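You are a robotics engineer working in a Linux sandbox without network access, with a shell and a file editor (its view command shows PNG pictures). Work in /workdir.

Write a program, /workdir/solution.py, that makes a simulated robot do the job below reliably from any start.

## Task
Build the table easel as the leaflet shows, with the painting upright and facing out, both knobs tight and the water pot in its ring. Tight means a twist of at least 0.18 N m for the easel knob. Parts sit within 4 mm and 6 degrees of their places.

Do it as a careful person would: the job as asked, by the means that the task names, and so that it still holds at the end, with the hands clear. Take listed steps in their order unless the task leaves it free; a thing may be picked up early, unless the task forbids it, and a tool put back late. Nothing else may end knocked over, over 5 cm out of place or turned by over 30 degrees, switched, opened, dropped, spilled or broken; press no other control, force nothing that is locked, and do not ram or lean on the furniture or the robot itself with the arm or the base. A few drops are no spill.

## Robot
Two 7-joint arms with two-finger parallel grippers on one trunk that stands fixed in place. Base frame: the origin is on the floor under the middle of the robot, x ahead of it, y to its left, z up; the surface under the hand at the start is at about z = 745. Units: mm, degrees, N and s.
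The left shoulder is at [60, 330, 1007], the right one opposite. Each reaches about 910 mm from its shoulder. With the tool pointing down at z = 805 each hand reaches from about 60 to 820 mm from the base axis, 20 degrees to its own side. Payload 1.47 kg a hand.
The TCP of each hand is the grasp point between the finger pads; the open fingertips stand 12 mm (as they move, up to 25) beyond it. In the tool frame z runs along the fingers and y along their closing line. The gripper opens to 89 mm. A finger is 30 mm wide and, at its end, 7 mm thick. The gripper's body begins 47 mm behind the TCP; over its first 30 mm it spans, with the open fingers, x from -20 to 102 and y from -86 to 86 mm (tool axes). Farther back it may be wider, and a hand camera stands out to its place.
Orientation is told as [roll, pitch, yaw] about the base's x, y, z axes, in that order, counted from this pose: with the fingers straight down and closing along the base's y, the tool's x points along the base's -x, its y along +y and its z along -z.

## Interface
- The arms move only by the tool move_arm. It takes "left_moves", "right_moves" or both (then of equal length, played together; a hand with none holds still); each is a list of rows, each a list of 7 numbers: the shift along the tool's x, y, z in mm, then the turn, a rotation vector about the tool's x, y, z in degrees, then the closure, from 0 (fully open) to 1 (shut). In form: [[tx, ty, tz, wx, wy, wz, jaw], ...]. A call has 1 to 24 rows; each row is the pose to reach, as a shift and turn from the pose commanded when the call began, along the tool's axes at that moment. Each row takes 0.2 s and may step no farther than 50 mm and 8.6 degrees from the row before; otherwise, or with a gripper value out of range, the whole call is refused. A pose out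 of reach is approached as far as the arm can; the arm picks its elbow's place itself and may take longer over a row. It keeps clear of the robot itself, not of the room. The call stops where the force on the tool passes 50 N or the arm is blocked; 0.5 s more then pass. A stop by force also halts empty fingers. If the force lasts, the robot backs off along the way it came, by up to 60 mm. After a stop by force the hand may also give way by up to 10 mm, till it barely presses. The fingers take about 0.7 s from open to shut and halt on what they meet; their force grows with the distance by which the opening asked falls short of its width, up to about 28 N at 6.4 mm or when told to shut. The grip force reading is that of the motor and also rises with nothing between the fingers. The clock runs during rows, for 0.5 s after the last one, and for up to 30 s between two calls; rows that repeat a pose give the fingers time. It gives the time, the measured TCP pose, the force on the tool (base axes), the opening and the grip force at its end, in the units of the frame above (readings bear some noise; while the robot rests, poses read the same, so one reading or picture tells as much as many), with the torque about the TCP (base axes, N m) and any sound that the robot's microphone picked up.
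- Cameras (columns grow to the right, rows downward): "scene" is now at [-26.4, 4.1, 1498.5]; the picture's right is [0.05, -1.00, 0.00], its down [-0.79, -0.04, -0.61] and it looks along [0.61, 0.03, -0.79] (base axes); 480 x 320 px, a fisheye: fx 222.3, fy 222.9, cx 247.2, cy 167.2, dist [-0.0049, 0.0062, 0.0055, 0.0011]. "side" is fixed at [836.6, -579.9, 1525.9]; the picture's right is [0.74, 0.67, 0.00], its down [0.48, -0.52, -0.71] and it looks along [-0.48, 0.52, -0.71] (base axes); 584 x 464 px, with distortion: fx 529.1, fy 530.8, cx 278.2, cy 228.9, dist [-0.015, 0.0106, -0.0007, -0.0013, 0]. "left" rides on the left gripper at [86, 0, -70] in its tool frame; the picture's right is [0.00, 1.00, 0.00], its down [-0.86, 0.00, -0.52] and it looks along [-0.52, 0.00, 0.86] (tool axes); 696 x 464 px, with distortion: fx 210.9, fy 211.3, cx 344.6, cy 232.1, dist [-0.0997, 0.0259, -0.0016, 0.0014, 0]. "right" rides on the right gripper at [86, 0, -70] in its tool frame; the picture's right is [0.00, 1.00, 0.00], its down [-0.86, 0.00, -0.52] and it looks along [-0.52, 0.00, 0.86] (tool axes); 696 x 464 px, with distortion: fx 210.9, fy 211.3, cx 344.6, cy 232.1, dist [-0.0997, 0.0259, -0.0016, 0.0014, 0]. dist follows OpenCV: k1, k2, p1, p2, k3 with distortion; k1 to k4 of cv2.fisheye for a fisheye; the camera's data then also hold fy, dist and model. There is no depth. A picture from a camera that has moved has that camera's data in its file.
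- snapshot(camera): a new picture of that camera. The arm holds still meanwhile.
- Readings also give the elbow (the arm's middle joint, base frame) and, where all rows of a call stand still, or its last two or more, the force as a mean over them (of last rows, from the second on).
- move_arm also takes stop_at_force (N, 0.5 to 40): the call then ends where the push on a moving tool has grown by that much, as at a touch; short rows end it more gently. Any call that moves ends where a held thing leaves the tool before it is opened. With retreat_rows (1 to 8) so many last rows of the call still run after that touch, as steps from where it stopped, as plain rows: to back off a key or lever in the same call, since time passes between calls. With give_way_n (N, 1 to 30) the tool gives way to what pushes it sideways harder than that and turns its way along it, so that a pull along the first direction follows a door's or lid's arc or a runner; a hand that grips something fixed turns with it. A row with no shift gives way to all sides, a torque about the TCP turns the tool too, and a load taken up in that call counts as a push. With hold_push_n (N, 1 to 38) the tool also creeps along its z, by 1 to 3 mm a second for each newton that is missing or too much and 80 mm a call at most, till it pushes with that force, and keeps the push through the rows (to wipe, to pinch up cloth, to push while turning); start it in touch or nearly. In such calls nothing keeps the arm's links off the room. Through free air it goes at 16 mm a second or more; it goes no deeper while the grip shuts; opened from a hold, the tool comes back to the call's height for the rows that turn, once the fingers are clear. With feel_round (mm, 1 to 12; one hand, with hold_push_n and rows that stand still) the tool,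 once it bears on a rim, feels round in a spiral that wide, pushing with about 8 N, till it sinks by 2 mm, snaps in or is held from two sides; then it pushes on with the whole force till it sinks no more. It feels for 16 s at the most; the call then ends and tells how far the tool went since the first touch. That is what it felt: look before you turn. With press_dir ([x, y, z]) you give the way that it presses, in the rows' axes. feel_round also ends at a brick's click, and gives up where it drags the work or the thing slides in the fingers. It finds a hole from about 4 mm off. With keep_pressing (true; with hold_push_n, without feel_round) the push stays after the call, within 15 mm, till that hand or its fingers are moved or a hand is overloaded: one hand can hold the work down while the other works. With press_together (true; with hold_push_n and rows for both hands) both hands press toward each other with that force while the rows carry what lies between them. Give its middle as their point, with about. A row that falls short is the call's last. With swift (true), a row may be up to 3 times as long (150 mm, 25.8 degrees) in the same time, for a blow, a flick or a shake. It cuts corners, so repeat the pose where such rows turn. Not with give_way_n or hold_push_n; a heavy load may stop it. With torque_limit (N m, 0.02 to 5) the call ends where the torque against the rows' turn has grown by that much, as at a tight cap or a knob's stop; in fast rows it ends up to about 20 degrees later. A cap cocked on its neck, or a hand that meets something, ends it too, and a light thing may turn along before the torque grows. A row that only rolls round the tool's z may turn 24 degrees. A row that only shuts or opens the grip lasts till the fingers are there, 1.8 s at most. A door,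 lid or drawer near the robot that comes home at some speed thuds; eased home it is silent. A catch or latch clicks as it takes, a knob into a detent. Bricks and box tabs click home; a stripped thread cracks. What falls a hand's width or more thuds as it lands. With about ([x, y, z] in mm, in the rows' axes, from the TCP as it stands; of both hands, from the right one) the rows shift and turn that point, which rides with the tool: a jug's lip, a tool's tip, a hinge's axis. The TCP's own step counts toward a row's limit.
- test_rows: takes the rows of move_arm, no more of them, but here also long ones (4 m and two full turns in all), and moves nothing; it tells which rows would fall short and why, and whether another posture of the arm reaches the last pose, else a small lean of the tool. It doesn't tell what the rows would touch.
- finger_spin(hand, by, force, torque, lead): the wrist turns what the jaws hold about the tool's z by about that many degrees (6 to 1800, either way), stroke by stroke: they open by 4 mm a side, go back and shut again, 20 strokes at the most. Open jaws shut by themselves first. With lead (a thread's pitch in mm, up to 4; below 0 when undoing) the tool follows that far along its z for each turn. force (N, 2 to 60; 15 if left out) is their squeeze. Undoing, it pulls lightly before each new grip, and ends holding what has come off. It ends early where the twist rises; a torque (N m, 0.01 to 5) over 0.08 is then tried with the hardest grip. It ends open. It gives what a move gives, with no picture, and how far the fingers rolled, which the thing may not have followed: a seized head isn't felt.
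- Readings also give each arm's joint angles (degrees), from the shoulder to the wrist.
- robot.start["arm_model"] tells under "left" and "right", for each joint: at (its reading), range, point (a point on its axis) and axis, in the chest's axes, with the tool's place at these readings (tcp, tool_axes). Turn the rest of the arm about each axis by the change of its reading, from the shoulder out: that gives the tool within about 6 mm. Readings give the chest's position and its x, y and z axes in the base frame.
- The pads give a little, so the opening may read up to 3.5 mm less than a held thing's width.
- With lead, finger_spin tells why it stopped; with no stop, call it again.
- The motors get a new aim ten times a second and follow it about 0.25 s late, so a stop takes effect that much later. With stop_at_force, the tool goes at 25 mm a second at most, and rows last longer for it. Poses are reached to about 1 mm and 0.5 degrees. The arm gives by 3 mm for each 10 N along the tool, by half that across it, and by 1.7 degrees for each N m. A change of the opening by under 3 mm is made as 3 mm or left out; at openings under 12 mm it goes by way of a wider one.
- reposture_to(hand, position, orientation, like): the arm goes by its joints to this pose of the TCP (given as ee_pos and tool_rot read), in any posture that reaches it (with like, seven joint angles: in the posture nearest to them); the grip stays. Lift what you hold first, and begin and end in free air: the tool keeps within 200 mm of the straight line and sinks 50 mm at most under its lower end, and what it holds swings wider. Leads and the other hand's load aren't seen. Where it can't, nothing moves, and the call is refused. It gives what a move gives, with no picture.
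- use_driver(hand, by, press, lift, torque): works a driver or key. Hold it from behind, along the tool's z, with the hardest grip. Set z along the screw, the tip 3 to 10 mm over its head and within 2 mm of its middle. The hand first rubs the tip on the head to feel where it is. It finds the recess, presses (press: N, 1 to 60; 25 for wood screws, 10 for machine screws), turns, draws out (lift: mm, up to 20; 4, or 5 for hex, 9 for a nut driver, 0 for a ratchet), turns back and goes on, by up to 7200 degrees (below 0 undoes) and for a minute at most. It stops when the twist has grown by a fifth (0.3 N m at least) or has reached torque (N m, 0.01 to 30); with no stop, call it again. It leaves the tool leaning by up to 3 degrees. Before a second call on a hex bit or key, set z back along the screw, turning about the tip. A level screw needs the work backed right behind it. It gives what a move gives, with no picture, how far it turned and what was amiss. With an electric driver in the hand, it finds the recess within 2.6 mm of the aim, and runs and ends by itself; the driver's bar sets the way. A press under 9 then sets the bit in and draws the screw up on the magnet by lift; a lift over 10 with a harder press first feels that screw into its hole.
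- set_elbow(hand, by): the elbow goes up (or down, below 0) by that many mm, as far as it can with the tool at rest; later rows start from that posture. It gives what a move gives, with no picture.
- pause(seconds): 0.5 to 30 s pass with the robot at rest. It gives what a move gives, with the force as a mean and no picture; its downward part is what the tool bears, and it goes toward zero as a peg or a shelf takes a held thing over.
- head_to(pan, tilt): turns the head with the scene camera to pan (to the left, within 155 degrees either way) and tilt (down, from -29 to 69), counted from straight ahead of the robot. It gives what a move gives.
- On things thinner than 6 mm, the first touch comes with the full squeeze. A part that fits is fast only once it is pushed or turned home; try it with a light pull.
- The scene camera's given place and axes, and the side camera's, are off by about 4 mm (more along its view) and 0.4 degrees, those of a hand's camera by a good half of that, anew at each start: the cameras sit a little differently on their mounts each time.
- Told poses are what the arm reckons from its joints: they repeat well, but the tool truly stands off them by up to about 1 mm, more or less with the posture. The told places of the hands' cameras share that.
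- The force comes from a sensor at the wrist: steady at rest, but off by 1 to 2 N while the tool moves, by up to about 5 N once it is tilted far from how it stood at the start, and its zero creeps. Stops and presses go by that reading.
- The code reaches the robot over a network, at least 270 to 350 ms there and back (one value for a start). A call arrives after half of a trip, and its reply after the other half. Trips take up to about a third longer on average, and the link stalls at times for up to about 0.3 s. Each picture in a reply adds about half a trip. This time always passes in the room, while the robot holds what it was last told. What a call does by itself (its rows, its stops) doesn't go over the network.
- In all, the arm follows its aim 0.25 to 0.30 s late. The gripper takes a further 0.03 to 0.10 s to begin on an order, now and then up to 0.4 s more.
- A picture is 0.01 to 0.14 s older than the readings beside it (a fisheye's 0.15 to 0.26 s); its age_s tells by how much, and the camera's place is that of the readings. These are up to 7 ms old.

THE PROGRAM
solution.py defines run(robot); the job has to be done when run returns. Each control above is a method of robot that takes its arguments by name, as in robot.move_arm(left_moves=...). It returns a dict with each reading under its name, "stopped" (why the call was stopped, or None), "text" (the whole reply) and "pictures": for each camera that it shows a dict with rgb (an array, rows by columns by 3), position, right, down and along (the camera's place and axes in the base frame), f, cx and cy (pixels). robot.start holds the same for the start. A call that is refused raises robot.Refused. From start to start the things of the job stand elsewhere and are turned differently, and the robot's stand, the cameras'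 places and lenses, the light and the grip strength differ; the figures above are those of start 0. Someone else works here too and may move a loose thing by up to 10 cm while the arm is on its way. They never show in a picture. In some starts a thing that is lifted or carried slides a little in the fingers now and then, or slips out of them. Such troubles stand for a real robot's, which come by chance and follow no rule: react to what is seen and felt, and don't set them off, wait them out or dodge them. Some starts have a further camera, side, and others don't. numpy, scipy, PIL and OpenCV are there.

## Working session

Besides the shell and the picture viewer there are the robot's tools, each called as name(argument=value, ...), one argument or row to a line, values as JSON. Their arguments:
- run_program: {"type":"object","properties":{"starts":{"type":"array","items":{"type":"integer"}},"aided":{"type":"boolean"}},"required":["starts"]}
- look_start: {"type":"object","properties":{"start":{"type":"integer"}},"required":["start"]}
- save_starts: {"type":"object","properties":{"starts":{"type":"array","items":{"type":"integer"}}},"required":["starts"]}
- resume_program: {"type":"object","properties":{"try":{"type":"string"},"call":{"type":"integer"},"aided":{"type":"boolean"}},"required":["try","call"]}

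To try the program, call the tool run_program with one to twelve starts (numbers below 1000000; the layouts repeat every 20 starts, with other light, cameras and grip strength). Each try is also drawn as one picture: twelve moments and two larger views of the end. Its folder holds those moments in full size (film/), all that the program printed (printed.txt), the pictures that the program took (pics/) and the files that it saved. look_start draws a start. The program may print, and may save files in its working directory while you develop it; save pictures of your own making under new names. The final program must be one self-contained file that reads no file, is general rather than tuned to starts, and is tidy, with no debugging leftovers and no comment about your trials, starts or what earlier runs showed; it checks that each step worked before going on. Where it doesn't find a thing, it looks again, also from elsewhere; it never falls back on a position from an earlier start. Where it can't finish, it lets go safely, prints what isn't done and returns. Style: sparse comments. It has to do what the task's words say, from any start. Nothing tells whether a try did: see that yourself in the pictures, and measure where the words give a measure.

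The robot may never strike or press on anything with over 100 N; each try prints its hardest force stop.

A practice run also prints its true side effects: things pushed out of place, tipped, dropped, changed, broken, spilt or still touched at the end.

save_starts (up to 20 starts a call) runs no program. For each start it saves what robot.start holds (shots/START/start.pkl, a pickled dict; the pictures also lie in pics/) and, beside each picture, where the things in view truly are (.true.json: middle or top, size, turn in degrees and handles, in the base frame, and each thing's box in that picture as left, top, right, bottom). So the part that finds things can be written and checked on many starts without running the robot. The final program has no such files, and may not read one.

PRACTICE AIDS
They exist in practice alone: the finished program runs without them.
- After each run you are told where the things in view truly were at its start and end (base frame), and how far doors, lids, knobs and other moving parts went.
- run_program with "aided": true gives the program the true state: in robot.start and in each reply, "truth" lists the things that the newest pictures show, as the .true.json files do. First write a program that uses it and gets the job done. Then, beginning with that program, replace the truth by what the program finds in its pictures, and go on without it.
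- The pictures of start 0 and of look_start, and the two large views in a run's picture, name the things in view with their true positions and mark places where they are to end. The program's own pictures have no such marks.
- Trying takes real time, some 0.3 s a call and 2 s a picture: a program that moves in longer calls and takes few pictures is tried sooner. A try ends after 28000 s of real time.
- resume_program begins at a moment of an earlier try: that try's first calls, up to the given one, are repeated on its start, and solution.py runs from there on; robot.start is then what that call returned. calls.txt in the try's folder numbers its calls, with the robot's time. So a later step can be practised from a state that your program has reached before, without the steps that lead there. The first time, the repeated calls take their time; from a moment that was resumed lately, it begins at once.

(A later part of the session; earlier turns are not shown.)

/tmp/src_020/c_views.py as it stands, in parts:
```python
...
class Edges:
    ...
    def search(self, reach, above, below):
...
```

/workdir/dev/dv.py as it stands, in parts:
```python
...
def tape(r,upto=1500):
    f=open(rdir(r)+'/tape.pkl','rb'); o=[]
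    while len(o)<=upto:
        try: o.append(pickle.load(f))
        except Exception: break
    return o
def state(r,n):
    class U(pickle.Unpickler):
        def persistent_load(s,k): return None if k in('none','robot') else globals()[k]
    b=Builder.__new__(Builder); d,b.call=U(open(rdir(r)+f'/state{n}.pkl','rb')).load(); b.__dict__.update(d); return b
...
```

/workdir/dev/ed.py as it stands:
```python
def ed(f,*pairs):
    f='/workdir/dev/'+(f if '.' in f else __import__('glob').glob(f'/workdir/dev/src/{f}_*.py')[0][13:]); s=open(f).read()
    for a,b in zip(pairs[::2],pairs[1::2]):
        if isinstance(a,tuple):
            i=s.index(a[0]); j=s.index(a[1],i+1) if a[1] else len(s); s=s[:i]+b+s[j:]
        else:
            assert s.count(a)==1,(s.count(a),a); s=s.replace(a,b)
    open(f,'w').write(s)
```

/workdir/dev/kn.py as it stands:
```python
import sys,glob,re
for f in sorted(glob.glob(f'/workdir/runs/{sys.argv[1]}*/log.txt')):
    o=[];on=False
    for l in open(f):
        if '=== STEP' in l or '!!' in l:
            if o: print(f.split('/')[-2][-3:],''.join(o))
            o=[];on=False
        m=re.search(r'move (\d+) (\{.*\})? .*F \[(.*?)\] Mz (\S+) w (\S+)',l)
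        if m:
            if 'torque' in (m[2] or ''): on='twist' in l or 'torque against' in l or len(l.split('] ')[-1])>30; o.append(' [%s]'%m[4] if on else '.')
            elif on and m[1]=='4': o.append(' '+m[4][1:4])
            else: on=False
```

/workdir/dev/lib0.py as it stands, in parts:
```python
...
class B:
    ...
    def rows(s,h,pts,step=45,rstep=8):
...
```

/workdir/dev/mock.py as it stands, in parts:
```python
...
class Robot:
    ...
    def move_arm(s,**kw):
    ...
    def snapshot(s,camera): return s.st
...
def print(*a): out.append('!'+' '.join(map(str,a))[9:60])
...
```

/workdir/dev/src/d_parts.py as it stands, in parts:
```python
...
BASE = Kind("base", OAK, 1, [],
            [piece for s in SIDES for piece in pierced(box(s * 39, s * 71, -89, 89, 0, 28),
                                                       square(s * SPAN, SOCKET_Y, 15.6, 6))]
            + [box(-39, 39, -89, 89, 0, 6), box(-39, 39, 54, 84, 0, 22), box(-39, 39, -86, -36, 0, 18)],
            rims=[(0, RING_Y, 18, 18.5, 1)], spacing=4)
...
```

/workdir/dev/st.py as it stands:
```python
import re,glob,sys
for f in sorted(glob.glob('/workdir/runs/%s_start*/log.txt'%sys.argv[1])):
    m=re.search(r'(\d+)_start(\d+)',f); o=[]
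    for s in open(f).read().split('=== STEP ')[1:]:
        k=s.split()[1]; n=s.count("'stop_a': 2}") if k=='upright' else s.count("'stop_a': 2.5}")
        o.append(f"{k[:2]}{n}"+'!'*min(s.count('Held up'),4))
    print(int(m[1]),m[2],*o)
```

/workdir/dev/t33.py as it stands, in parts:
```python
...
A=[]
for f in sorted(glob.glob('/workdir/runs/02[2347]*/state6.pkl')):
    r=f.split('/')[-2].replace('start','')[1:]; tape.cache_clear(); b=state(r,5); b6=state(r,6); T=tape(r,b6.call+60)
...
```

```bash
cd /workdir; python3 dev/kn.py 028; python3 dev/st.py 028 | cut -c1-220; cd dev; sed -i 's/02\[2347\]/028/' t33.py; python3 t33.py
```

```text
115 ............. [-0.03] .2 .25 .2 .12 .09 .12 .13 .3
115 ............. [-0.09] .24 .25 .23 .19 .11 .1 .08 .22 .23 .23 .25
116 ............. [-0.03] .03 .05 .08 .09 .08 .08 .15 .19 .24 .28
116 ............. [-0.07] .24 .25 .25 .23 .17 .12 .08 .08 .23 .25 .25
118 ............. [-0.19] .04 .23
118 ............. [-0.11] .05 .12 .2 .24
119 ............. [-0.09] .16 .21 .2 .16 .11 .09 .09 .12 .2 .21 .22 [-0.11] .14 .19 .2 .16 .12 .09 .1 .1 .19 .2 .19
119 ............. [-0.11] .11 .15 .17 .18 .21 .14 .14 .09 .08 .07 .16
120 ............. [-0.06] .06 .06 .07 .04 .08 .06 .11 .18 .17 .18 .18 [-0.07] .14 .18 .18 .15 .13 .06 .08 .06 .2 .21 .2
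120 ............. [-0.1] .18 .17 .18 .15 .1 .07 .07 .06 .15 .17 .19 [-0.17] .08 .19 .19 .18 .13 .08 .06 .06 .08 .18 .2
126 .............. [0.0] .03 .04 .09 .14 .2 .25
126 ............. [-0.06] .07 .07 .1 .16 .21 .19 .19 .21 .18 .13 .09 [-0.05] .21 .17 .08 .09 .08 .11 .21 .19 .21 .16 .07
131 ............. [-0.09] .1 .17 .22 .29
131 ............. [-0.06] .14 .12 .11 .17 .22 .27 .31
133 ............. [-0.01] .15 .24 .29
133 ............. [-0.11] .16 .14 .22 .26
28 115 up1 up1 ri1 ri1 le1 pa1 cl1 he1 kn2 kn2! wa1
28 116 up1 up1 ri1 ri1 le1 pa1 cl1! he1 kn2 kn4 wa1
28 118 up1 up1 ri1 ri1 le1 pa1 cl1 he1 kn2 kn3 wa1
28 119 up1 up1 ri1 ri1 le1 pa1 cl1 he1 kn2 kn2 wa1
28 120 up1 up1 ri1 ri1 le1 pa1 cl1 he1 kn2 kn2 wa1!
28 126 up1 up1 ri1 ri1 le1 pa1 cl1 he1 kn2 kn2! wa1
28 131 up1! up1 ri1 ri1 le1 pa1 cl1 he1 kn2 kn2 wa1
28 133 up1 up1 ri1 ri1 le1 pa1 cl1 he1 kn2 kn2 wa1
28_115 [-0.  -0.1 -0.1 -0.4  0.1  1.   1.   1.   0.4] lean -0.3 est 0.1 dB 0.1
28_116 [-0.9 -0.3 -0.6 -0.  -0.8 -0.6 -0.2 -0.1 -0.8] lean 0.0 est -0.3 dB 0.2
28_118 [-0.9  0.  -0.2  0.2 -0.1 -0.3 -0.2 -0.2 -0.1] lean -0.1 est -0.2 dB 0.1
28_119 [-0.2 -0.3  0.8  0.2  1.1  0.7  0.5  0.5  0.8] lean -0.0 est 0.8 dB -0.0
28_120 [-1.3 -0.7 -0.2 -0.5 -0.2 -0.2  0.2  0.2  0.2] lean 0.1 est 0.8 dB 0.2
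28_126 [-1.8 -1.1  0.  -0.5 -0.1 -0.1  0.3  0.3 -0.5] lean 0.3 est 0.2 dB 0.2
28_131 [-0.4  0.2  0.3  0.4  0.1  0.1  0.6  0.6  0.4] lean -0.0 est 0.1 dB 0.2
28_133 [2.1 1.8 1.9 0.9 2.6 1.8 2.  2.  2.5] lean 0.3 est 1.1 dB 0.5
```

View /workdir/runs/028_start120/film.png

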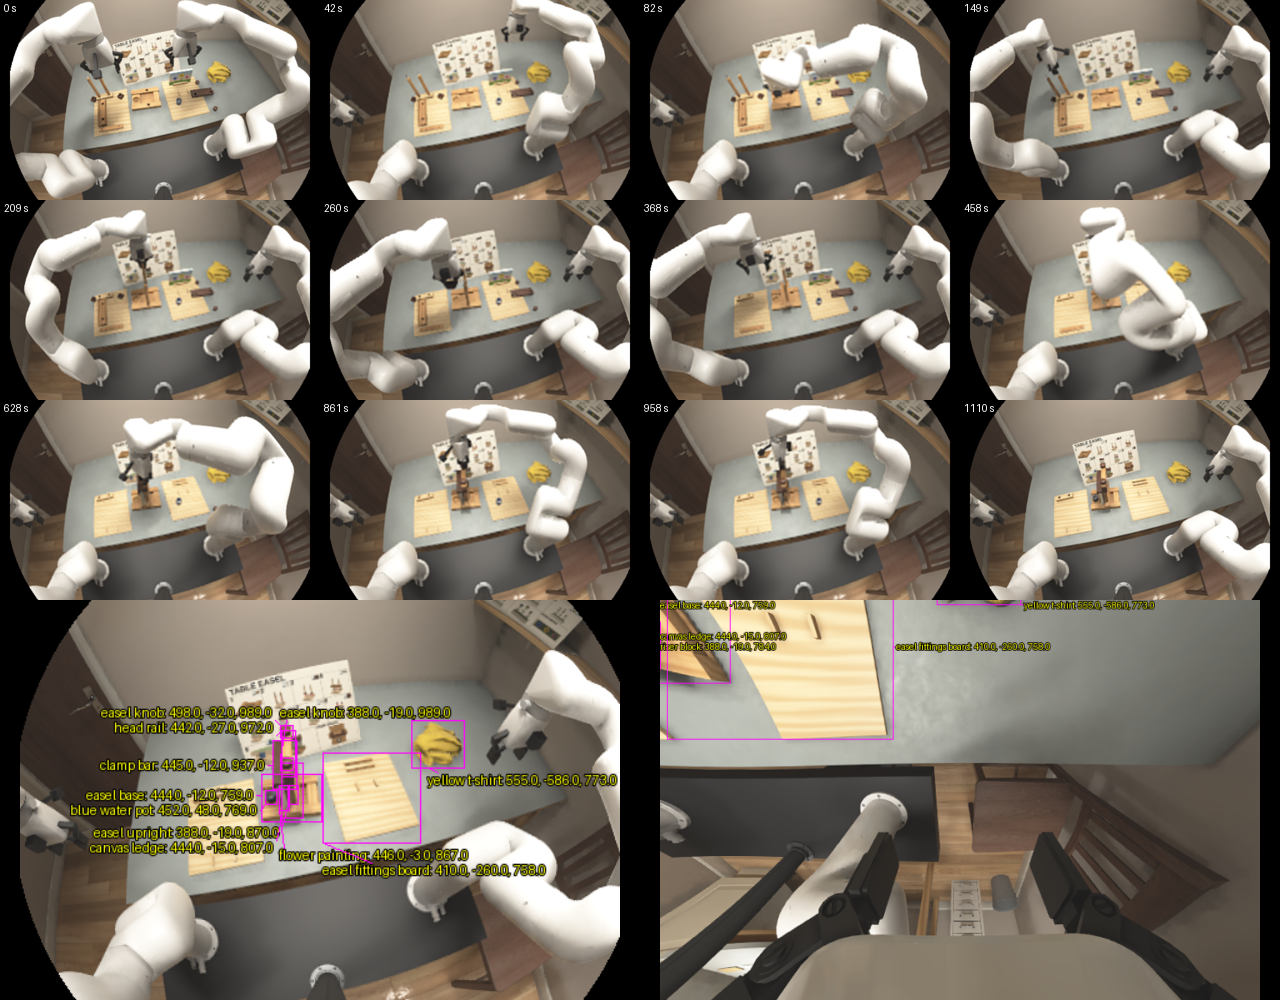

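```bash
cd /workdir; cat dev/kn.py; cat lg
```

```text
import sys,glob,re
for f in sorted(glob.glob(f'/workdir/runs/{sys.argv[1]}*/log.txt')):
    o=[];on=False
    for l in open(f):
        if '=== STEP' in l or '!!' in l:
            if o: print(f.split('/')[-2][-3:],''.join(o))
            o=[];on=False
        m=re.search(r'move (\d+) (\{.*\})? .*F \[(.*?)\] Mz (\S+) w (\S+)',l)
        if m:
            if 'torque' in (m[2] or ''): on='twist' in l or 'torque against' in l or len(l.split('] ')[-1])>30; o.append(' [%s]'%m[4] if on else '.')
            elif on and m[1]=='4': o.append(' '+m[4][1:4])
            else: on=False
1-# notes (dev only)
2:Leaflet: 1 base; 2 uprights x2 in sockets; 3 risers x2 over uprights; 4 ledge (groove to ring side); 5 painting (faces ring side); 6 clamp bar (low cap to ring side); 7 head rail on studs; 8 knobs x2; 9 pot in ring.
3-dev/viz.py: load/loadpic/project/rect/save/grid.  tr.py: truth(s) from shots/. runs/002_start0/*.pkl close views.
4-move_arm returns no pictures. snapshot(camera)['pictures'][camera].
5-Dims: sockets x=+-55,y=+14 (15.6 sq), ring at y~-63 (local -y = front); ledge holes +-55,y=+10 (16.2 sq); head holes +-55 d7.5; 
--
--
29-./lg 15_16 from to [m,M,f,j] = compact log. Real time ~1.2 s per sim s. dev/mock.py = offline planner check; dev/ed.py edit helper
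30:15_8 causes: painting released in air (in-hand fit z wrong by 14mm, press_home accepted no touch); knob released ON stud tip (z error 3.8 vs depth 4.5) -> feel rail top first for reference; in-hand fit only accepted when clearly better.
31-v2 written (follow_load differential, confirm/accept, persist, withdraw, winding routes). mock.py 'range(20)' (n+20 mirrored, n+40 base turned), mock2.py N explains a failure.
32-run 016 (aided 20,22,23,25,27,31,36,39): 27,31,36 whole job. pot seat z=6 ok (middle 769). used start numbers so far 0-19 + those.
33:016 findings: 307MB/run -> max 8 parallel. J1 drifts to 175 (need set_elbow at park); slides are along gravity 2-12mm (tracked OK); slip-out of upright => caught by stud (w 5.7, 45 lower, 12deg); knob has 8 lobes: fingers slip with period 45deg, rest torque peak ~0.01*grip(20.8..28.8 N); junk knob merits <=.4, true >=.56
34:017: knob stiffness ~0.0145Nm/deg; with 20.8N grip dynamic peak >=0.24 though rest readings peak 0.20; each slipping pass ratchets 1-3 deg more.
35-019: resumed tries do NOT repeat troubles. harness DROP={KIND:p} drops parts mid-carry for recovery tests
36-020 (aided, forced drops; 41,44,46,48,49,52,54,57): 41,44 whole; recovery of upright/clamp/rail weak; 48 rammed 59 N
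37-PLAN after 020: check after lift (width/hold) -> put back; higher lift; drive: don't ram again; slip -> overview + refuted list; generic rescue grasps (any rest, along length) + lay down on best rest (stand on end to flip); polish both ways round; later two-handed roll for flat painting.
--
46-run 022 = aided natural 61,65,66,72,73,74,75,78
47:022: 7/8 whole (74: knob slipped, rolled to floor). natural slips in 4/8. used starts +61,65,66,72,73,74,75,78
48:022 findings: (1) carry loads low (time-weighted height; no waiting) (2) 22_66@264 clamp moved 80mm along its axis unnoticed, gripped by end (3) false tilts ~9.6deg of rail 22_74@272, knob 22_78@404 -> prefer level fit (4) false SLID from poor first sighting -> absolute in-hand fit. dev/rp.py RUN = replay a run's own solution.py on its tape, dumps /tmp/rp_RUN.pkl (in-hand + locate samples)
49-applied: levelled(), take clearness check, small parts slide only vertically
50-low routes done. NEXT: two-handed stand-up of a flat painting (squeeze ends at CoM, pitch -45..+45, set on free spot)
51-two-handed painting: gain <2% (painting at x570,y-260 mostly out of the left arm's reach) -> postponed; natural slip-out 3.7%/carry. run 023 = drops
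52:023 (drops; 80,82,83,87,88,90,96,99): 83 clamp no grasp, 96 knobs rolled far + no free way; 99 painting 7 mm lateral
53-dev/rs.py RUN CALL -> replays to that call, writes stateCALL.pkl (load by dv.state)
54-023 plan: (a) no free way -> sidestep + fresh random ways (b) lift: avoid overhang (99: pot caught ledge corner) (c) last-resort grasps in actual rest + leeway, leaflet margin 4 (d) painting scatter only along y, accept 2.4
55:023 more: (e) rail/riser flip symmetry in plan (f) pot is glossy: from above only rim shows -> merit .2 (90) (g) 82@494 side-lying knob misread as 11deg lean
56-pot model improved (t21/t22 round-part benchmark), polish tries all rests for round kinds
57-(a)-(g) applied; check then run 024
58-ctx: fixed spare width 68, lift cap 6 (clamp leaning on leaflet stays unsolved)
#!/usr/bin/env python3
# lg RUN from to [m]  : compact log between calls; m = leave out plain moves
import sys,re,glob
r,s=sys.argv[1].split('_'); a,b=int(sys.argv[2]),int(sys.argv[3]); o=sys.argv[4] if len(sys.argv)>4 else ''
for l in open(f'/workdir/runs/{int(r):03d}_start{s}/log.txt'):
    m=re.match(r'\[(\d+) \d+s\]\s*(.*)',l)
    if not m: continue
    n,t=int(m[1]),m[2]
    if n>b: break
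    if n<a or ('m' in o and ' move ' in t and ('{' not in t or 'M' in o)): continue
    t=re.sub(r'\[\s+','[',t); t=re.sub(r'\s+\]',']',t); t=re.sub(r'\s+',' ',t); t=re.sub(r'\.0?(?=[ \]])','',t)
    t=t.replace(' move','').replace("{'stop_a': ",'{').replace("{'torque': ",'{T').replace('-0 ','0 ')
    if 'j' not in o: t=re.sub(r' J \[.*?\]','',t)
    if 'f' not in o: t=re.sub(r' F \[.*?\] Mz \S+','',t)
    print(n,t[:190])
```

```bash
cd /workdir/dev; cat > t35.py <<'E'
from dv import *
r=sys.argv[1]; a=state(r,8).call; b=state(r,10).call; T=tape(r)
for i in range(a,b):
    n,k,q=T[i]
    if n!='move_arm': continue
    h='right' if 'right_moves' in k else 'left'; rows=np.array(k[h+'_moves'])
    if q[h+'_ee_pos'][2]>1010 or q[h+'_ee_pos'][2]<980: continue
    print(i,'%6.1f j%.2f'%(rows[-1,5],rows[-1,6]),'yaw %6.1f'%q[h+'_tool_rot'][2],'z %.1f'%q[h+'_ee_pos'][2],'w',q[h+'_width'],'g',q[h+'_grip_force'],'F',q[h+'_wrist_force'],'M',q[h+'_moment'],str(q['stopped'] or '')[:30])
E
python3 t35.py 28_120 | tail -75
```

```text
365    4.5 j1.00 yaw  116.4 z 1009.0 w 27.5 g 21.1 F [-1.1, -0.8, 0.2] M [0.07, 0.0, 0.18] 
366    4.5 j1.00 yaw  111.8 z 1009.1 w 27.5 g 20.8 F [-1.2, -0.9, -0.1] M [-0.05, 0.12, 0.18] 
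367   -0.0 j0.53 yaw  111.4 z 1009.1 w 42.0 g 0.0 F [-0.1, 0.0, -0.1] M [0.0, -0.02, 0.0] 
368 -170.0 j0.53 yaw  -78.2 z 1008.7 w 42.0 g 0.1 F [0.3, 0.0, -0.2] M [0.0, 0.04, 0.0] 
369  -21.2 j0.53 yaw  -57.1 z 1009.2 w 42.0 g 0.0 F [-0.1, -0.9, -0.1] M [0.12, -0.01, 0.0] 
370    0.0 j1.00 yaw  -57.1 z 1008.6 w 27.5 g 20.7 F [-0.4, -0.4, -0.1] M [0.07, 0.0, 0.0] 
371  155.0 j1.00 yaw  -59.6 z 1008.3 w 27.5 g 20.7 F [-0.1, -0.9, 0.2] M [0.04, -0.04, -0.07] stopped in row 3 (right hand):
372    4.5 j1.00 yaw  -64.1 z 1008.2 w 27.5 g 21.1 F [0.0, -0.9, 0.0] M [-0.01, 0.08, 0.14] 
373    4.5 j1.00 yaw  -68.6 z 1008.8 w 27.5 g 21.0 F [-0.7, -0.6, -0.1] M [0.01, 0.06, 0.18] 
374    4.5 j1.00 yaw  -73.2 z 1008.9 w 27.5 g 20.7 F [-0.1, -0.1, -0.1] M [-0.02, 0.01, 0.18] 
375    4.5 j1.00 yaw  -77.6 z 1008.9 w 28.0 g 20.3 F [0.0, -0.5, -0.1] M [0.04, 0.04, 0.15] 
376    4.5 j1.00 yaw  -81.9 z 1008.9 w 28.0 g 21.0 F [-0.7, -0.4, 0.1] M [0.02, 0.04, 0.13] 
377    4.5 j1.00 yaw  -86.5 z 1008.8 w 28.0 g 20.8 F [-1.1, -0.3, 0.0] M [0.04, -0.05, 0.06] 
378    4.5 j1.00 yaw  -90.9 z 1008.9 w 27.5 g 21.4 F [-2.0, -0.3, 0.5] M [0.07, 0.1, 0.08] 
379    4.5 j1.00 yaw  -95.7 z 1008.9 w 27.5 g 21.0 F [-0.9, -0.4, -0.1] M [0.06, 0.08, 0.06] 
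380    4.5 j1.00 yaw  -99.8 z 1009.0 w 27.5 g 20.8 F [-3.0, -0.5, 2.8] M [0.05, 0.12, 0.2] 
381    4.5 j1.00 yaw -104.2 z 1009.2 w 27.5 g 21.4 F [-3.4, -0.4, 2.7] M [0.02, 0.04, 0.21] 
382    4.5 j1.00 yaw -108.6 z 1009.1 w 27.5 g 21.3 F [-2.7, 0.1, 1.0] M [-0.01, 0.08, 0.2] 
383    0.0 j0.55 yaw -109.2 z 1008.2 w 39.5 g 0.1 F [0.2, -0.4, 0.2] M [0.06, 0.03, -0.01] 
407    0.0 j1.00 yaw  173.4 z 1005.5 w 27.5 g 20.4 F [-0.1, -0.5, 0.2] M [0.06, -0.01, -0.01] stopped in row 10 (right hand)
450  155.0 j1.00 yaw  139.1 z 1010.0 w 27.5 g 21.2 F [-0.3, -0.4, 0.7] M [0.07, 0.01, 0.02] 
451    0.0 j0.53 yaw  139.2 z 1009.9 w 41.5 g 0.0 F [0.1, -0.2, -0.1] M [0.03, 0.03, 0.01] 
452 -155.0 j0.53 yaw  -65.6 z 1009.9 w 41.5 g 0.0 F [-0.3, 0.2, -0.4] M [-0.04, -0.04, 0.0] 
457 -155.0 j0.53 yaw  -65.8 z 1010.0 w 42.0 g 0.1 F [0.4, 0.1, -0.3] M [-0.01, 0.04, 0.01] 
458   -0.0 j0.53 yaw  -65.8 z 1010.0 w 42.0 g 0.1 F [0.3, -0.2, 0.0] M [0.03, 0.04, 0.0] 
459    0.0 j1.00 yaw  -65.8 z 1010.0 w 27.5 g 20.8 F [0.4, -0.3, 0.2] M [0.05, 0.04, 0.0] 
460  155.0 j1.00 yaw  138.9 z 1009.2 w 27.5 g 20.6 F [0.0, -0.2, -0.2] M [0.01, 0.0, 0.0] 
461    0.0 j0.53 yaw  139.0 z 1009.2 w 42.0 g 0.1 F [0.1, -0.2, -0.2] M [0.01, 0.02, -0.01] 
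462 -155.0 j0.53 yaw  -65.8 z 1009.6 w 42.0 g 0.2 F [0.2, -0.5, -0.1] M [0.08, 0.03, -0.02] 
463    0.0 j0.53 yaw  -66.0 z 1009.6 w 42.0 g 0.1 F [0.1, -0.1, -0.1] M [0.01, 0.01, -0.01] 
464    0.0 j1.00 yaw  -66.0 z 1009.7 w 27.5 g 21.1 F [-0.2, -0.2, 0.0] M [0.02, -0.01, -0.01] 
465  155.0 j1.00 yaw  139.1 z 1008.9 w 27.5 g 21.1 F [-0.3, -0.2, 0.2] M [0.02, 0.04, 0.01] 
466    0.0 j0.53 yaw  139.2 z 1008.9 w 42.5 g 0.0 F [0.2, -0.1, -0.1] M [0.01, 0.02, 0.0] 
467 -155.0 j0.53 yaw  -65.7 z 1009.1 w 42.5 g 0.1 F [0.0, -0.2, -0.1] M [0.01, 0.01, 0.0] 
468    0.0 j0.53 yaw  -65.8 z 1009.1 w 42.5 g 0.0 F [0.1, 0.0, 0.1] M [-0.01, 0.01, 0.0] 
469    0.0 j1.00 yaw  -65.8 z 1009.1 w 27.5 g 21.2 F [0.1, -0.1, 0.1] M [0.0, 0.0, 0.0] 
470  155.0 j1.00 yaw  139.4 z 1008.5 w 27.5 g 20.5 F [0.1, -0.4, 0.0] M [0.02, 0.01, 0.02] 
471    0.0 j0.53 yaw  139.0 z 1008.5 w 42.0 g 0.1 F [0.2, -0.2, 0.0] M [0.01, 0.03, 0.0] 
472 -155.0 j0.53 yaw  -65.5 z 1008.4 w 42.0 g 0.1 F [0.4, -0.1, -0.5] M [0.0, 0.06, 0.0] 
473    0.0 j0.53 yaw  -65.8 z 1009.3 w 42.0 g 0.0 F [0.1, -0.1, -0.1] M [0.0, 0.01, 0.0] 
474    0.0 j1.00 yaw  -65.8 z 1009.2 w 28.0 g 20.8 F [0.1, 0.0, -0.1] M [-0.02, -0.01, 0.0] 
475  155.0 j1.00 yaw  139.2 z 1008.6 w 28.0 g 21.4 F [-0.2, 0.1, 0.5] M [-0.02, 0.03, 0.02] 
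476    0.0 j0.53 yaw  139.3 z 1008.6 w 42.0 g 0.0 F [0.1, 0.1, 0.1] M [-0.04, -0.01, -0.01] 
477 -155.0 j0.53 yaw  -65.4 z 1008.4 w 42.0 g 0.0 F [0.1, 0.3, 0.0] M [-0.05, 0.03, 0.0] 
478    0.0 j0.53 yaw  -65.7 z 1009.4 w 42.0 g 0.1 F [-0.1, 0.5, 0.3] M [-0.09, -0.02, 0.0] 
479    0.0 j1.00 yaw  -65.7 z 1009.4 w 27.5 g 20.7 F [-0.2, 0.4, 0.2] M [-0.07, -0.02, 0.0] 
480  155.0 j1.00 yaw  141.6 z 1008.6 w 27.5 g 21.3 F [0.3, 0.2, 0.9] M [-0.03, 0.02, -0.1] stopped in row 9 (right hand):
481    4.5 j1.00 yaw  137.6 z 1008.6 w 27.5 g 21.1 F [-0.1, 0.1, 0.1] M [-0.03, -0.03, 0.18] 
482    4.5 j1.00 yaw  133.2 z 1008.6 w 27.5 g 20.5 F [0.4, -0.3, -0.1] M [0.02, 0.01, 0.17] 
483    4.5 j1.00 yaw  128.8 z 1008.6 w 27.5 g 20.8 F [-1.1, -0.2, 0.1] M [0.04, 0.06, 0.18] 
484    4.5 j1.00 yaw  124.4 z 1008.6 w 28.0 g 21.3 F [0.0, -0.3, 0.3] M [0.0, 0.05, 0.15] 
485    4.5 j1.00 yaw  119.7 z 1008.5 w 28.0 g 20.7 F [0.2, -0.4, -0.1] M [0.06, 0.07, 0.1] 
486    4.5 j1.00 yaw  114.9 z 1008.5 w 27.5 g 21.1 F [0.1, -0.4, -0.1] M [0.04, 0.05, 0.07] 
487    4.5 j1.00 yaw  110.6 z 1008.5 w 27.5 g 21.1 F [0.2, 0.1, -0.1] M [-0.05, 0.05, 0.07] 
488    4.5 j1.00 yaw  106.1 z 1008.5 w 27.5 g 20.5 F [0.0, -0.3, -0.1] M [0.02, -0.01, 0.06] 
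489    4.5 j1.00 yaw  101.9 z 1008.5 w 27.5 g 20.4 F [0.1, 0.1, -0.1] M [-0.01, 0.05, 0.15] 
490    4.5 j1.00 yaw   97.4 z 1008.5 w 27.5 g 21.5 F [-0.1, -0.1, 0.0] M [0.02, 0.01, 0.17] 
491    4.5 j1.00 yaw   93.0 z 1008.5 w 27.5 g 20.9 F [0.1, 0.0, 0.0] M [0.0, 0.04, 0.19] 
492    0.0 j0.53 yaw   92.4 z 1008.5 w 42.0 g 0.0 F [0.1, 0.2, -0.1] M [-0.03, 0.02, -0.01] 
493 -170.0 j0.53 yaw  -97.6 z 1008.9 w 42.0 g 0.2 F [0.1, 0.0, 0.0] M [0.0, 0.0, -0.01] 
494  -32.1 j0.53 yaw  -65.5 z 1009.5 w 42.0 g 0.1 F [0.1, 0.2, -0.2] M [-0.03, 0.01, -0.01] 
495    0.0 j1.00 yaw  -65.6 z 1009.8 w 27.5 g 21.2 F [-0.2, 0.0, -0.2] M [0.0, 0.02, -0.02] 
496  155.0 j1.00 yaw  -74.5 z 1009.2 w 27.5 g 21.1 F [0.6, -0.2, 1.3] M [-0.02, 0.0, -0.17] stopped in row 3 (right hand):
497    4.5 j1.00 yaw  -78.5 z 1009.2 w 27.5 g 21.1 F [0.7, -0.1, 0.1] M [-0.01, 0.06, 0.08] 
498    4.5 j1.00 yaw  -82.9 z 1009.2 w 27.5 g 20.8 F [-0.1, -0.5, 0.3] M [0.02, 0.04, 0.19] 
499    4.5 j1.00 yaw  -87.6 z 1009.2 w 27.5 g 21.2 F [-0.1, -0.2, -0.2] M [0.02, 0.03, 0.19] 
500    4.5 j1.00 yaw  -92.1 z 1009.1 w 27.5 g 20.6 F [0.0, -0.2, 0.2] M [-0.01, 0.04, 0.18] 
501    4.5 j1.00 yaw  -96.4 z 1009.1 w 28.0 g 20.5 F [0.3, 0.1, 0.0] M [-0.01, 0.06, 0.13] 
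502    4.5 j1.00 yaw -101.0 z 1009.0 w 28.0 g 21.4 F [-0.4, -0.1, 0.0] M [0.0, 0.0, 0.08] 
503    4.5 j1.00 yaw -105.6 z 1009.1 w 27.5 g 20.9 F [-0.2, 0.2, 0.1] M [-0.04, -0.01, 0.06] 
504    4.5 j1.00 yaw -110.0 z 1009.1 w 27.5 g 21.3 F [-0.1, -0.1, 0.3] M [0.01, -0.01, 0.06] 
505    4.5 j1.00 yaw -114.6 z 1009.1 w 27.5 g 20.7 F [0.4, 0.0, -0.1] M [0.02, 0.03, 0.08] 
506    4.5 j1.00 yaw -118.8 z 1009.1 w 27.5 g 20.7 F [0.4, 0.2, -0.2] M [-0.03, -0.02, 0.18] 
507    4.5 j1.00 yaw -123.2 z 1009.0 w 27.5 g 20.6 F [-0.2, 0.1, 0.5] M [-0.03, -0.05, 0.2] 
508    0.0 j0.56 yaw -123.9 z 1009.0 w 39.5 g 0.0 F [0.2, -0.1, 0.0] M [0.01, 0.02, 0.01] 
```

```bash
cd /workdir
sed -n '476,484p' runs/028_start120/calls.txt | cut -c1-150
cd dev; python3 - <<'E'
from ed import ed
ed('i','SOCKET_Y - 22, 62','SOCKET_Y - 21.3, 62')
E
cat > ../solution.py <<'E'
import numpy as np
def run(robot):
    def mv(rows,**k): return robot.move_arm(right_moves=rows,**k)
    def yaw():
        T=robot.snapshot(camera='right')['truth']; p=np.array(r['right_ee_pos'])
        k=min([t for t in T if t['name'].endswith('knob')],key=lambda t:np.linalg.norm(t['centre']-p))
        u=min([t for t in T if t['name'].endswith('upright')] or [k],key=lambda t:np.linalg.norm(t['centre']-p))
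        return k['yaw'],u['yaw']
    def show(tag): print(tag,r['right_tool_rot'][2],r['right_moment'][2],yaw())
    r=mv([[0,0,1,0,0,a,1] for a in np.linspace(0,100,6)]); show('pre')
    n=0
    for i in range(40):
        r=mv([[0,0,0,0,0,a,1] for a in (1,2,3)])
        if i%3==0 or r['right_moment'][2]>0.035: show('s')
        n+=r['right_moment'][2]>0.1 or n>0
        if n>7: break
    for j in range(12):
        r=mv([[0,0,0,0,0,a,1] for a in (0,1.5,3,4.5)])
        if j%2: show('p')
    for j in range(3):
        r=mv([[0,0,0,0,0,a,1] for a in np.linspace(0,45,7)]); show('medium')
    for j in range(3):
        r=mv([[0,0,0,0,0,a,1] for a in (22.5,45)]); show('fast')
    r=mv([[0,0,0,0,0,0,.5]]); show('open')
E
```

```text
476 926.4 s move_arm
477 929.1 s move_arm
478 930.2 s move_arm
479 931.7 s move_arm
480 935.0 s move_arm
481 936.8 s move_arm
482 938.5 s move_arm
483 940.3 s move_arm
484 942.0 s move_arm
```

resume_program(
  try="028_start120",
  call=479,
  aided=true,
)

```text
start 120: the program ran to its end; ended at 1019 s after 74 calls; force stops 0; side effects: none; picture: runs/029_start120/film.png
truly, at the start (base frame, mm): easel base middle [444.0, -14.0, 759.0], turned 176.0 degrees; easel upright middle [525.0, 290.0, 872.0], turned -90.0 degrees; riser block middle [524.0, 339.0, 764.0], turned -116.0 degrees; easel upright middle [525.0, 220.0, 872.0], turned -90.0 degrees; riser block middle [500.0, 145.0, 764.0], turned -39.0 degrees; canvas ledge middle [408.0, 277.0, 765.0], turned -180.0 degrees; flower painting middle [520.0, -260.0, 813.0], turned -90.0 degrees; clamp bar middle [403.0, -378.0, 767.0], turned 86.0 degrees; head rail middle [290.0, 221.0, 766.0], turned -90.0 degrees; blue water pot middle [367.0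, -207.0, 771.0], turned 101.0 degrees; easel knob middle [489.0, -377.0, 765.0], turned -10.0 degrees; easel knob middle [272.0, -422.0, 757.0], turned -166.0 degrees; easel fittings board middle [410.0, -260.0, 758.0], turned -90.0 degrees; easel parts board middle [410.0, 221.0, 761.0], turned -90.0 degrees; easel leaflet middle [706.0, -83.0, 878.0], turned -82.0 degrees
truly, at the end (base frame, mm): easel base middle [446.0, -13.0, 759.0], turned 172.0 degrees; easel upright middle [498.0, -34.0, 871.0], turned -10.0 degrees; riser block middle [499.0, -35.0, 784.0], turned 171.0 degrees; easel upright middle [389.0, -18.0, 870.0], turned -9.0 degrees; riser block middle [390.0, -18.0, 784.0], turned 81.0 degrees; canvas ledge middle [446.0, -16.0, 807.0], turned 172.0 degrees; flower painting middle [448.0, -4.0, 867.0], turned 171.0 degrees; clamp bar middle [444.0, -13.0, 937.0], turned 172.0 degrees; head rail middle [441.0, -27.0, 973.0], turned -8.0 degrees; blue water pot middle [367.0, -207.0, 771.0], turned 101.0 degrees; easel knob middle [387.0, -18.0, 989.0], turned -100.0 degrees; easel knob middle [496.0, -34.0, 991.0], turned 171.0 degrees; easel leaflet middle [706.0, -83.0, 878.0], turned -82.0 degrees; easel fittings board middle [410.0, -260.0, 758.0], turned -90.0 degrees; easel parts board middle [405.0, 221.0, 761.0], turned -89.0 degrees
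pre -166.0 0.03 (-127.0, -8.0)
s -168.9 0.02 (-130.0, -8.0)
s -178.2 0.02 (-140.0, -8.0)
s 173.1 0.02 (-148.0, -8.0)
s 164.2 0.01 (-157.0, -8.0)
s 155.3 0.02 (-166.0, -8.0)
s 152.3 0.04 (-169.0, -8.0)
s 149.4 0.05 (-172.0, -8.0)
s 146.2 0.09 (-175.0, -8.0)
s 143.4 0.12 (-178.0, -8.0)
s 140.3 0.15 (179.0, -8.0)
s 137.6 0.18 (177.0, -8.0)
s 134.4 0.17 (176.0, -8.0)
s 131.7 0.18 (175.0, -8.0)
s 128.5 0.19 (175.0, -8.0)
s 125.7 0.17 (175.0, -8.0)
s 122.3 0.14 (175.0, -8.0)
p 113.4 0.06 (175.0, -8.0)
p 104.4 0.09 (175.0, -8.0)
p 95.5 0.19 (174.0, -8.0)
p 86.4 0.15 (174.0, -8.0)
p 77.2 0.07 (174.0, -8.0)
p 68.4 0.06 (174.0, -8.0)
medium 23.5 0.1 (173.0, -9.0)
medium -5.3 -0.11 (171.0, -10.0)
medium -5.3 -0.05 (171.0, -10.0)
fast -5.2 -0.04 (171.0, -10.0)
fast -5.2 -0.03 (171.0, -10.0)
fast -5.2 -0.02 (171.0, -10.0)
open -5.2 0.0 (171.0, -10.0)
```

```bash
cd /workdir; cat > solution.py <<'E'
import numpy as np
def run(robot):
    def mv(rows,**k): return robot.move_arm(right_moves=rows,**k)
    def yaw():
        T=robot.snapshot(camera='right')['truth']; p=np.array(r['right_ee_pos'])
        k=min([t for t in T if t['name'].endswith('knob')],key=lambda t:np.linalg.norm(t['centre']-p))
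        u=min([t for t in T if t['name'].endswith('upright')] or [k],key=lambda t:np.linalg.norm(t['centre']-p))
        return k['yaw'],u['yaw']
    def show(tag): print(tag,r['right_tool_rot'][2],r['right_moment'][2],yaw(),str(r['stopped'] or '')[30:150])
    def back(by):
        mv([[0,0,0,0,0,0,.53]]); mv([[0,0,0,0,0,a,.53] for a in np.linspace(0,-by,12)]); mv([[0,0,0,0,0,0,1]])
    r=mv([[0,0,1,0,0,a,1] for a in np.linspace(0,135,8)]); show('pre')
    for i in range(9):
        r=mv([[0,0,0,0,0,a,1] for a in (0,1.5,3,4.5)]); print(r['right_moment'][2],end=' ')
    show('slow')
    back(180)
    for j in range(3):
        r=mv([[0,0,0,0,0,a,1] for a in np.linspace(0,45,7)]); show('medium')
    back(135)
    for j in range(3):
        r=mv([[0,0,0,0,0,a,1] for a in (22.5,45)]); show('fast')
    back(135)
    r=mv([[0,0,0,0,0,a,1] for a in np.linspace(0,135,7)],torque_limit=0.3); show('lim.3')
    for i in range(5):
        r=mv([[0,0,0,0,0,a,1] for a in (0,1.5,3,4.5)]); print(r['right_moment'][2],end=' ')
    r=mv([[0,0,0,0,0,0,.5]]); show('open')
E
```

```text
(no output)
```

resume_program(
  try="028_start120",
  call=479,
  aided=true,
)

```text
start 120: the program ran to its end; ended at 999 s after 42 calls; force stops 0; side effects: none; picture: runs/030_start120/film.png
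truly, at the start (base frame, mm): easel base middle [444.0, -14.0, 759.0], turned 176.0 degrees; easel upright middle [525.0, 290.0, 872.0], turned -90.0 degrees; riser block middle [524.0, 339.0, 764.0], turned -116.0 degrees; easel upright middle [525.0, 220.0, 872.0], turned -90.0 degrees; riser block middle [500.0, 145.0, 764.0], turned -39.0 degrees; canvas ledge middle [408.0, 277.0, 765.0], turned -180.0 degrees; flower painting middle [520.0, -260.0, 813.0], turned -90.0 degrees; clamp bar middle [403.0, -378.0, 767.0], turned 86.0 degrees; head rail middle [290.0, 221.0, 766.0], turned -90.0 degrees; blue water pot middle [367.0, -207.0, 771.0], turned 101.0 degrees; easel knob middle [489.0, -377.0, 765.0], turned -10.0 degrees; easel knob middle [272.0, -422.0, 757.0], turned -166.0 degrees; easel fittings board middle [410.0, -260.0, 758.0], turned -90.0 degrees; easel parts board middle [410.0, 221.0, 761.0], turned -90.0 degrees; easel leaflet middle [706.0, -83.0, 878.0], turned -82.0 degrees
truly, at the end (base frame, mm): easel base middle [444.0, -12.0, 759.0], turned 173.0 degrees; easel upright middle [497.0, -32.0, 870.0], turned -8.0 degrees; riser block middle [497.0, -32.0, 784.0], turned 173.0 degrees; easel upright middle [388.0, -19.0, 870.0], turned -7.0 degrees; riser block middle [388.0, -19.0, 784.0], turned 83.0 degrees; canvas ledge middle [444.0, -15.0, 807.0], turned 173.0 degrees; flower painting middle [446.0, -3.0, 867.0], turned 173.0 degrees; clamp bar middle [444.0, -12.0, 937.0], turned 173.0 degrees; head rail middle [442.0, -27.0, 972.0], turned -7.0 degrees; blue water pot middle [367.0, -207.0, 771.0], turned 101.0 degrees; easel knob middle [388.0, -19.0, 989.0], turned -99.0 degrees; easel knob middle [497.0, -32.0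, 990.0], turned 167.0 degrees; easel leaflet middle [706.0, -83.0, 878.0], turned -82.0 degrees; easel fittings board middle [410.0, -260.0, 758.0], turned -90.0 degrees; easel parts board middle [405.0, 221.0, 761.0], turned -89.0 degrees
pre 159.1 0.01 (-162.0, -8.0) 
0.04 0.05 0.06 0.14 0.19 0.18 0.18 0.14 0.09 slow 118.8 0.09 (175.0, -8.0) 
medium -106.1 0.02 (173.0, -8.0) 
medium -151.3 0.11 (172.0, -8.0) 
medium 164.1 0.16 (172.0, -8.0) 
fast -106.5 0.03 (170.0, -8.0) 
fast -151.5 0.02 (169.0, -8.0) 
fast 164.1 0.19 (168.0, -8.0) 
lim.3 163.7 0.16 (167.0, -9.0) 
0.14 0.15 0.14 0.09 0.06 open 141.4 0.01 (167.0, -8.0)
```

```bash
cd /workdir
cat > dev/kb.py <<'E'
import sys,glob,re
for f in sorted(glob.glob(f'/workdir/runs/02[23478]*/log.txt')):
    o=[];on=False;pk=0;out=[]
    for l in open(f):
        m=re.search(r'move (\d+) (\{.*\})? .*F \[(.*?)\] Mz (\S+) w (\S+)',l)
        if m and 'torque' in (m[2] or ''): on=True
        if m and on: pk=max(pk,float(m[4]))
        if on and '] BASE' in l:
            out.append('%.2f %s'%(pk,re.sub(r'\s+',' ',l.split('BASE')[1].strip())[:44])); on=False; pk=0
    print(f.split('/')[-2][1:].replace('start',''),' | '.join(out))
E
python3 dev/kb.py
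```

```text
22_61 0.29 True [ 0.3 -0.4 -0. ][-0. 0. -0.2] 0.80 207  | 0.26 True [ 0.6 0.1 -0. ][-0. -0. 0.1] 0.80 164 T
22_65 0.20 True [-0.5 0.2 -0. ][-0. -0. -0.1] 0.79 181  | 0.18 True [-0.3 0.2 -0. ][ 0. -0. -0.2] 0.72 240 
22_66 0.28 True [-0.1 0.1 0. ][-0. 0. -0.] 0.78 217 TRU | 0.26 True [ 0.4 -0.1 -0. ][-0. -0. 0.] 0.81 181 T
22_72 0.28 True [-0.1 0.2 -0.1][-0. 0. -0.] 0.74 244 TR | 0.28 True [-0. 0.2 0.1][-0. 0. 0.] 0.78 207 TRUE 
22_73 0.25 True [ 0.3 0. -0. ][-0. 0. -0.] 0.80 191 TRU | 0.26 True [0.1 0.9 0. ][-0. 0. -0.1] 0.77 196 TRU
22_74 0.27 True [ 1.3 0.1 -0. ][0. 0. 0.] 0.75 208 TRUE
22_75 0.24 True [-0.2 -0.3 -0. ][ 0. 0. -0.1] 0.72 220  | 0.23 True [-0.2 -0.9 -0. ][ 0. -0. -0.6] 0.82 210
22_78 0.24 True [-0.1 0.1 0. ][-0. 0. -0.1] 0.79 211 TR | 0.28 True [-0.3 -0.1 -0. ][0. 0. 0.] 0.83 220 TRU
23_80 0.25 True [-0.4 -0.5 -0. ][-0. 0. -0.1] 0.71 191  | 0.24 True [-0.8 -0.1 -0. ][0. 0. 0.1] 0.66 192 TR
23_82 0.25 True [1.2 0.1 0. ][-0. -0. 0.3] 0.85 201 TRU | 0.28 True [-0.4 -0. 0. ][-0. -0. -0.1] 0.82 182 T
23_83 
23_87 0.29 True [ 0.3 -0.2 -0.1][ 0. -0. 0.] 0.73 250 T | 0.26 True [ 0.4 0.2 -0. ][-0. -0. -0.2] 0.79 179 
23_88 0.33 True [ 0.1 -0.6 -0.1][ 0. 0. -0.1] 0.68 261  | 0.27 True [-0.2 -0.6 -0.1][ 0. -0. -0.] 0.81 220 
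23_90 0.23 True [ 0.4 -0.5 0. ][-0. 0. 0.1] 0.61 169 TR | 0.21 True [-0.3 -0.5 0. ][ 0. 0. -0.2] 0.69 168 T
23_96 
23_99 0.26 True [-0.1 -0.2 -0. ][0. 0. 0.] 0.76 207 TRU | 0.24 True [-0.2 0.2 0. ][-0. -0. -0.1] 0.78 175 T
24_100 0.26 True [-0.1 -0.1 -0. ][-0. 0. -0.1] 0.80 185 | 0.26 True [-0.2 -0.2 -0. ][-0. -0. 0.] 0.71 155
24_101 0.30 True [ 0.4 0. -0.1][0. 0. 0.2] 0.79 248 | 0.28 True [ 0.2 -0.1 -0. ][ 0. 0. -0.1] 0.83 192
24_104 0.23 True [ 0.1 0.3 -0. ][-0. 0. -0.] 0.80 178 | 0.23 True [ 0. -0. -0.][-0. 0. -0.2] 0.85 178
24_109 0.32 True [ 0.8 0. -0.1][-0. -0. 0.1] 0.77 240 | 0.26 True [ 0.5 0.2 -0. ][-0. 0. 0.] 0.81 166
24_110 0.30 True [-0.1 -0.2 -0.1][ 0. -0. -0.1] 0.77 241 | 0.26 True [-0.3 -0.8 -0. ][-0. -0. -0.1] 0.82 178
24_111 
24_113 0.27 True [ 0.1 -0. -0. ][ 0. 0. -0.1] 0.82 205 | 0.24 True [0.2 0.7 0. ][-0. 0. 0.] 0.84 182
24_117 0.28 True [ 0.2 -0.2 -0. ][ 0. 0. -0.2] 0.74 218 | 0.27 True [ 0.2 -0.6 -0. ][ 0. -0. -0.3] 0.85 220
27_102 0.28 True [-0. -0.1 -0. ][ 0. -0. -0.] 0.74 221 | 0.27 True [-0.8 -0.9 -0. ][ 0. -0. -0.6] 0.84 215
27_103 0.33 True [0.1 0.2 0. ][-0. 0. -0.1] 0.76 244 | 0.28 True [ 0.3 -0. -0. ][-0. 0. 0.1] 0.82 182
27_105 0.27 True [-0.1 -0.1 0. ][-0. 0. -0.] 0.75 220 | 0.28 True [0.2 0.5 0. ][-0. -0. 0.] 0.80 187
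27_106 0.26 True [-0.3 0.2 -0. ][ 0. 0. -0.1] 0.80 238 | 0.27 True [0.1 0.1 0. ][-0. 0. 0.1] 0.83 185
27_107 0.28 True [0. 0.2 0. ][-0. 0. 0.] 0.73 243 | 0.31 True [0.1 0.8 0. ][-0. -0. -0.2] 0.74 183
27_108 0.29 True [ 0.2 -0.3 -0. ][-0. -0. 0.] 0.75 240 | 0.28 True [ 0.1 0.1 -0. ][-0. 0. -0.] 0.85 219
27_112 0.27 True [-0. 0.3 0. ][0. 0. 0.1] 0.78 225 | 0.27 True [0.3 0.1 0. ][-0. 0. -0.] 0.83 186
27_114 0.27 True [-0. -0.3 -0. ][-0. 0. 0.] 0.79 178 | 0.27 True [0.8 0.2 0. ][-0. -0. 0.1] 0.80 168
28_115 0.30 True [ 0.4 -0.7 -0. ][ 0. 0. -0.2] 0.69 237 | 0.25 True [-0.1 -0.5 0. ][ 0. -0. -0.2] 0.84 203
28_116 0.28 True [-0.1 0. 0. ][-0. 0. 0.] 0.70 241 | 0.25 True [-0.5 0.2 0. ][-0. -0. -0.2] 0.79 201
28_118 0.23 True [-0.1 0. -0. ][0. 0. 0.1] 0.76 208 | 0.24 True [0.3 0.2 0. ][-0. -0. 0.1] 0.79 189
28_119 0.22 True [ 0.8 -0.1 -0. ][-0. -0. -0.2] 0.84 166 | 0.21 True [ 0.2 -0.6 -0. ][-0. -0. -0.3] 0.79 204
28_120 0.21 True [ 0.3 -2.4 0. ][ 0. 0. -2.] 0.75 239 | 0.20 True [-0.1 -0.1 -0. ][0. 0. 0.1] 0.68 215
28_126 0.25 True [-0.4 0.1 -0. ][ 0. -0. -0.] 0.80 198 | 0.21 True [-0.2 -0.2 -0. ][-0. -0. -0.1] 0.68 248
28_131 0.29 True [0.3 0.2 0. ][0. 0. 0.] 0.73 231 | 0.31 True [ 0.3 -0.1 0. ][-0. 0. 0.1] 0.78 183
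28_133 0.29 True [-0. 0.3 0. ][0. 0. 0.1] 0.80 194 | 0.26 True [ 1. -0.1 0. ][ 0. -0. -0.1] 0.82 168
```

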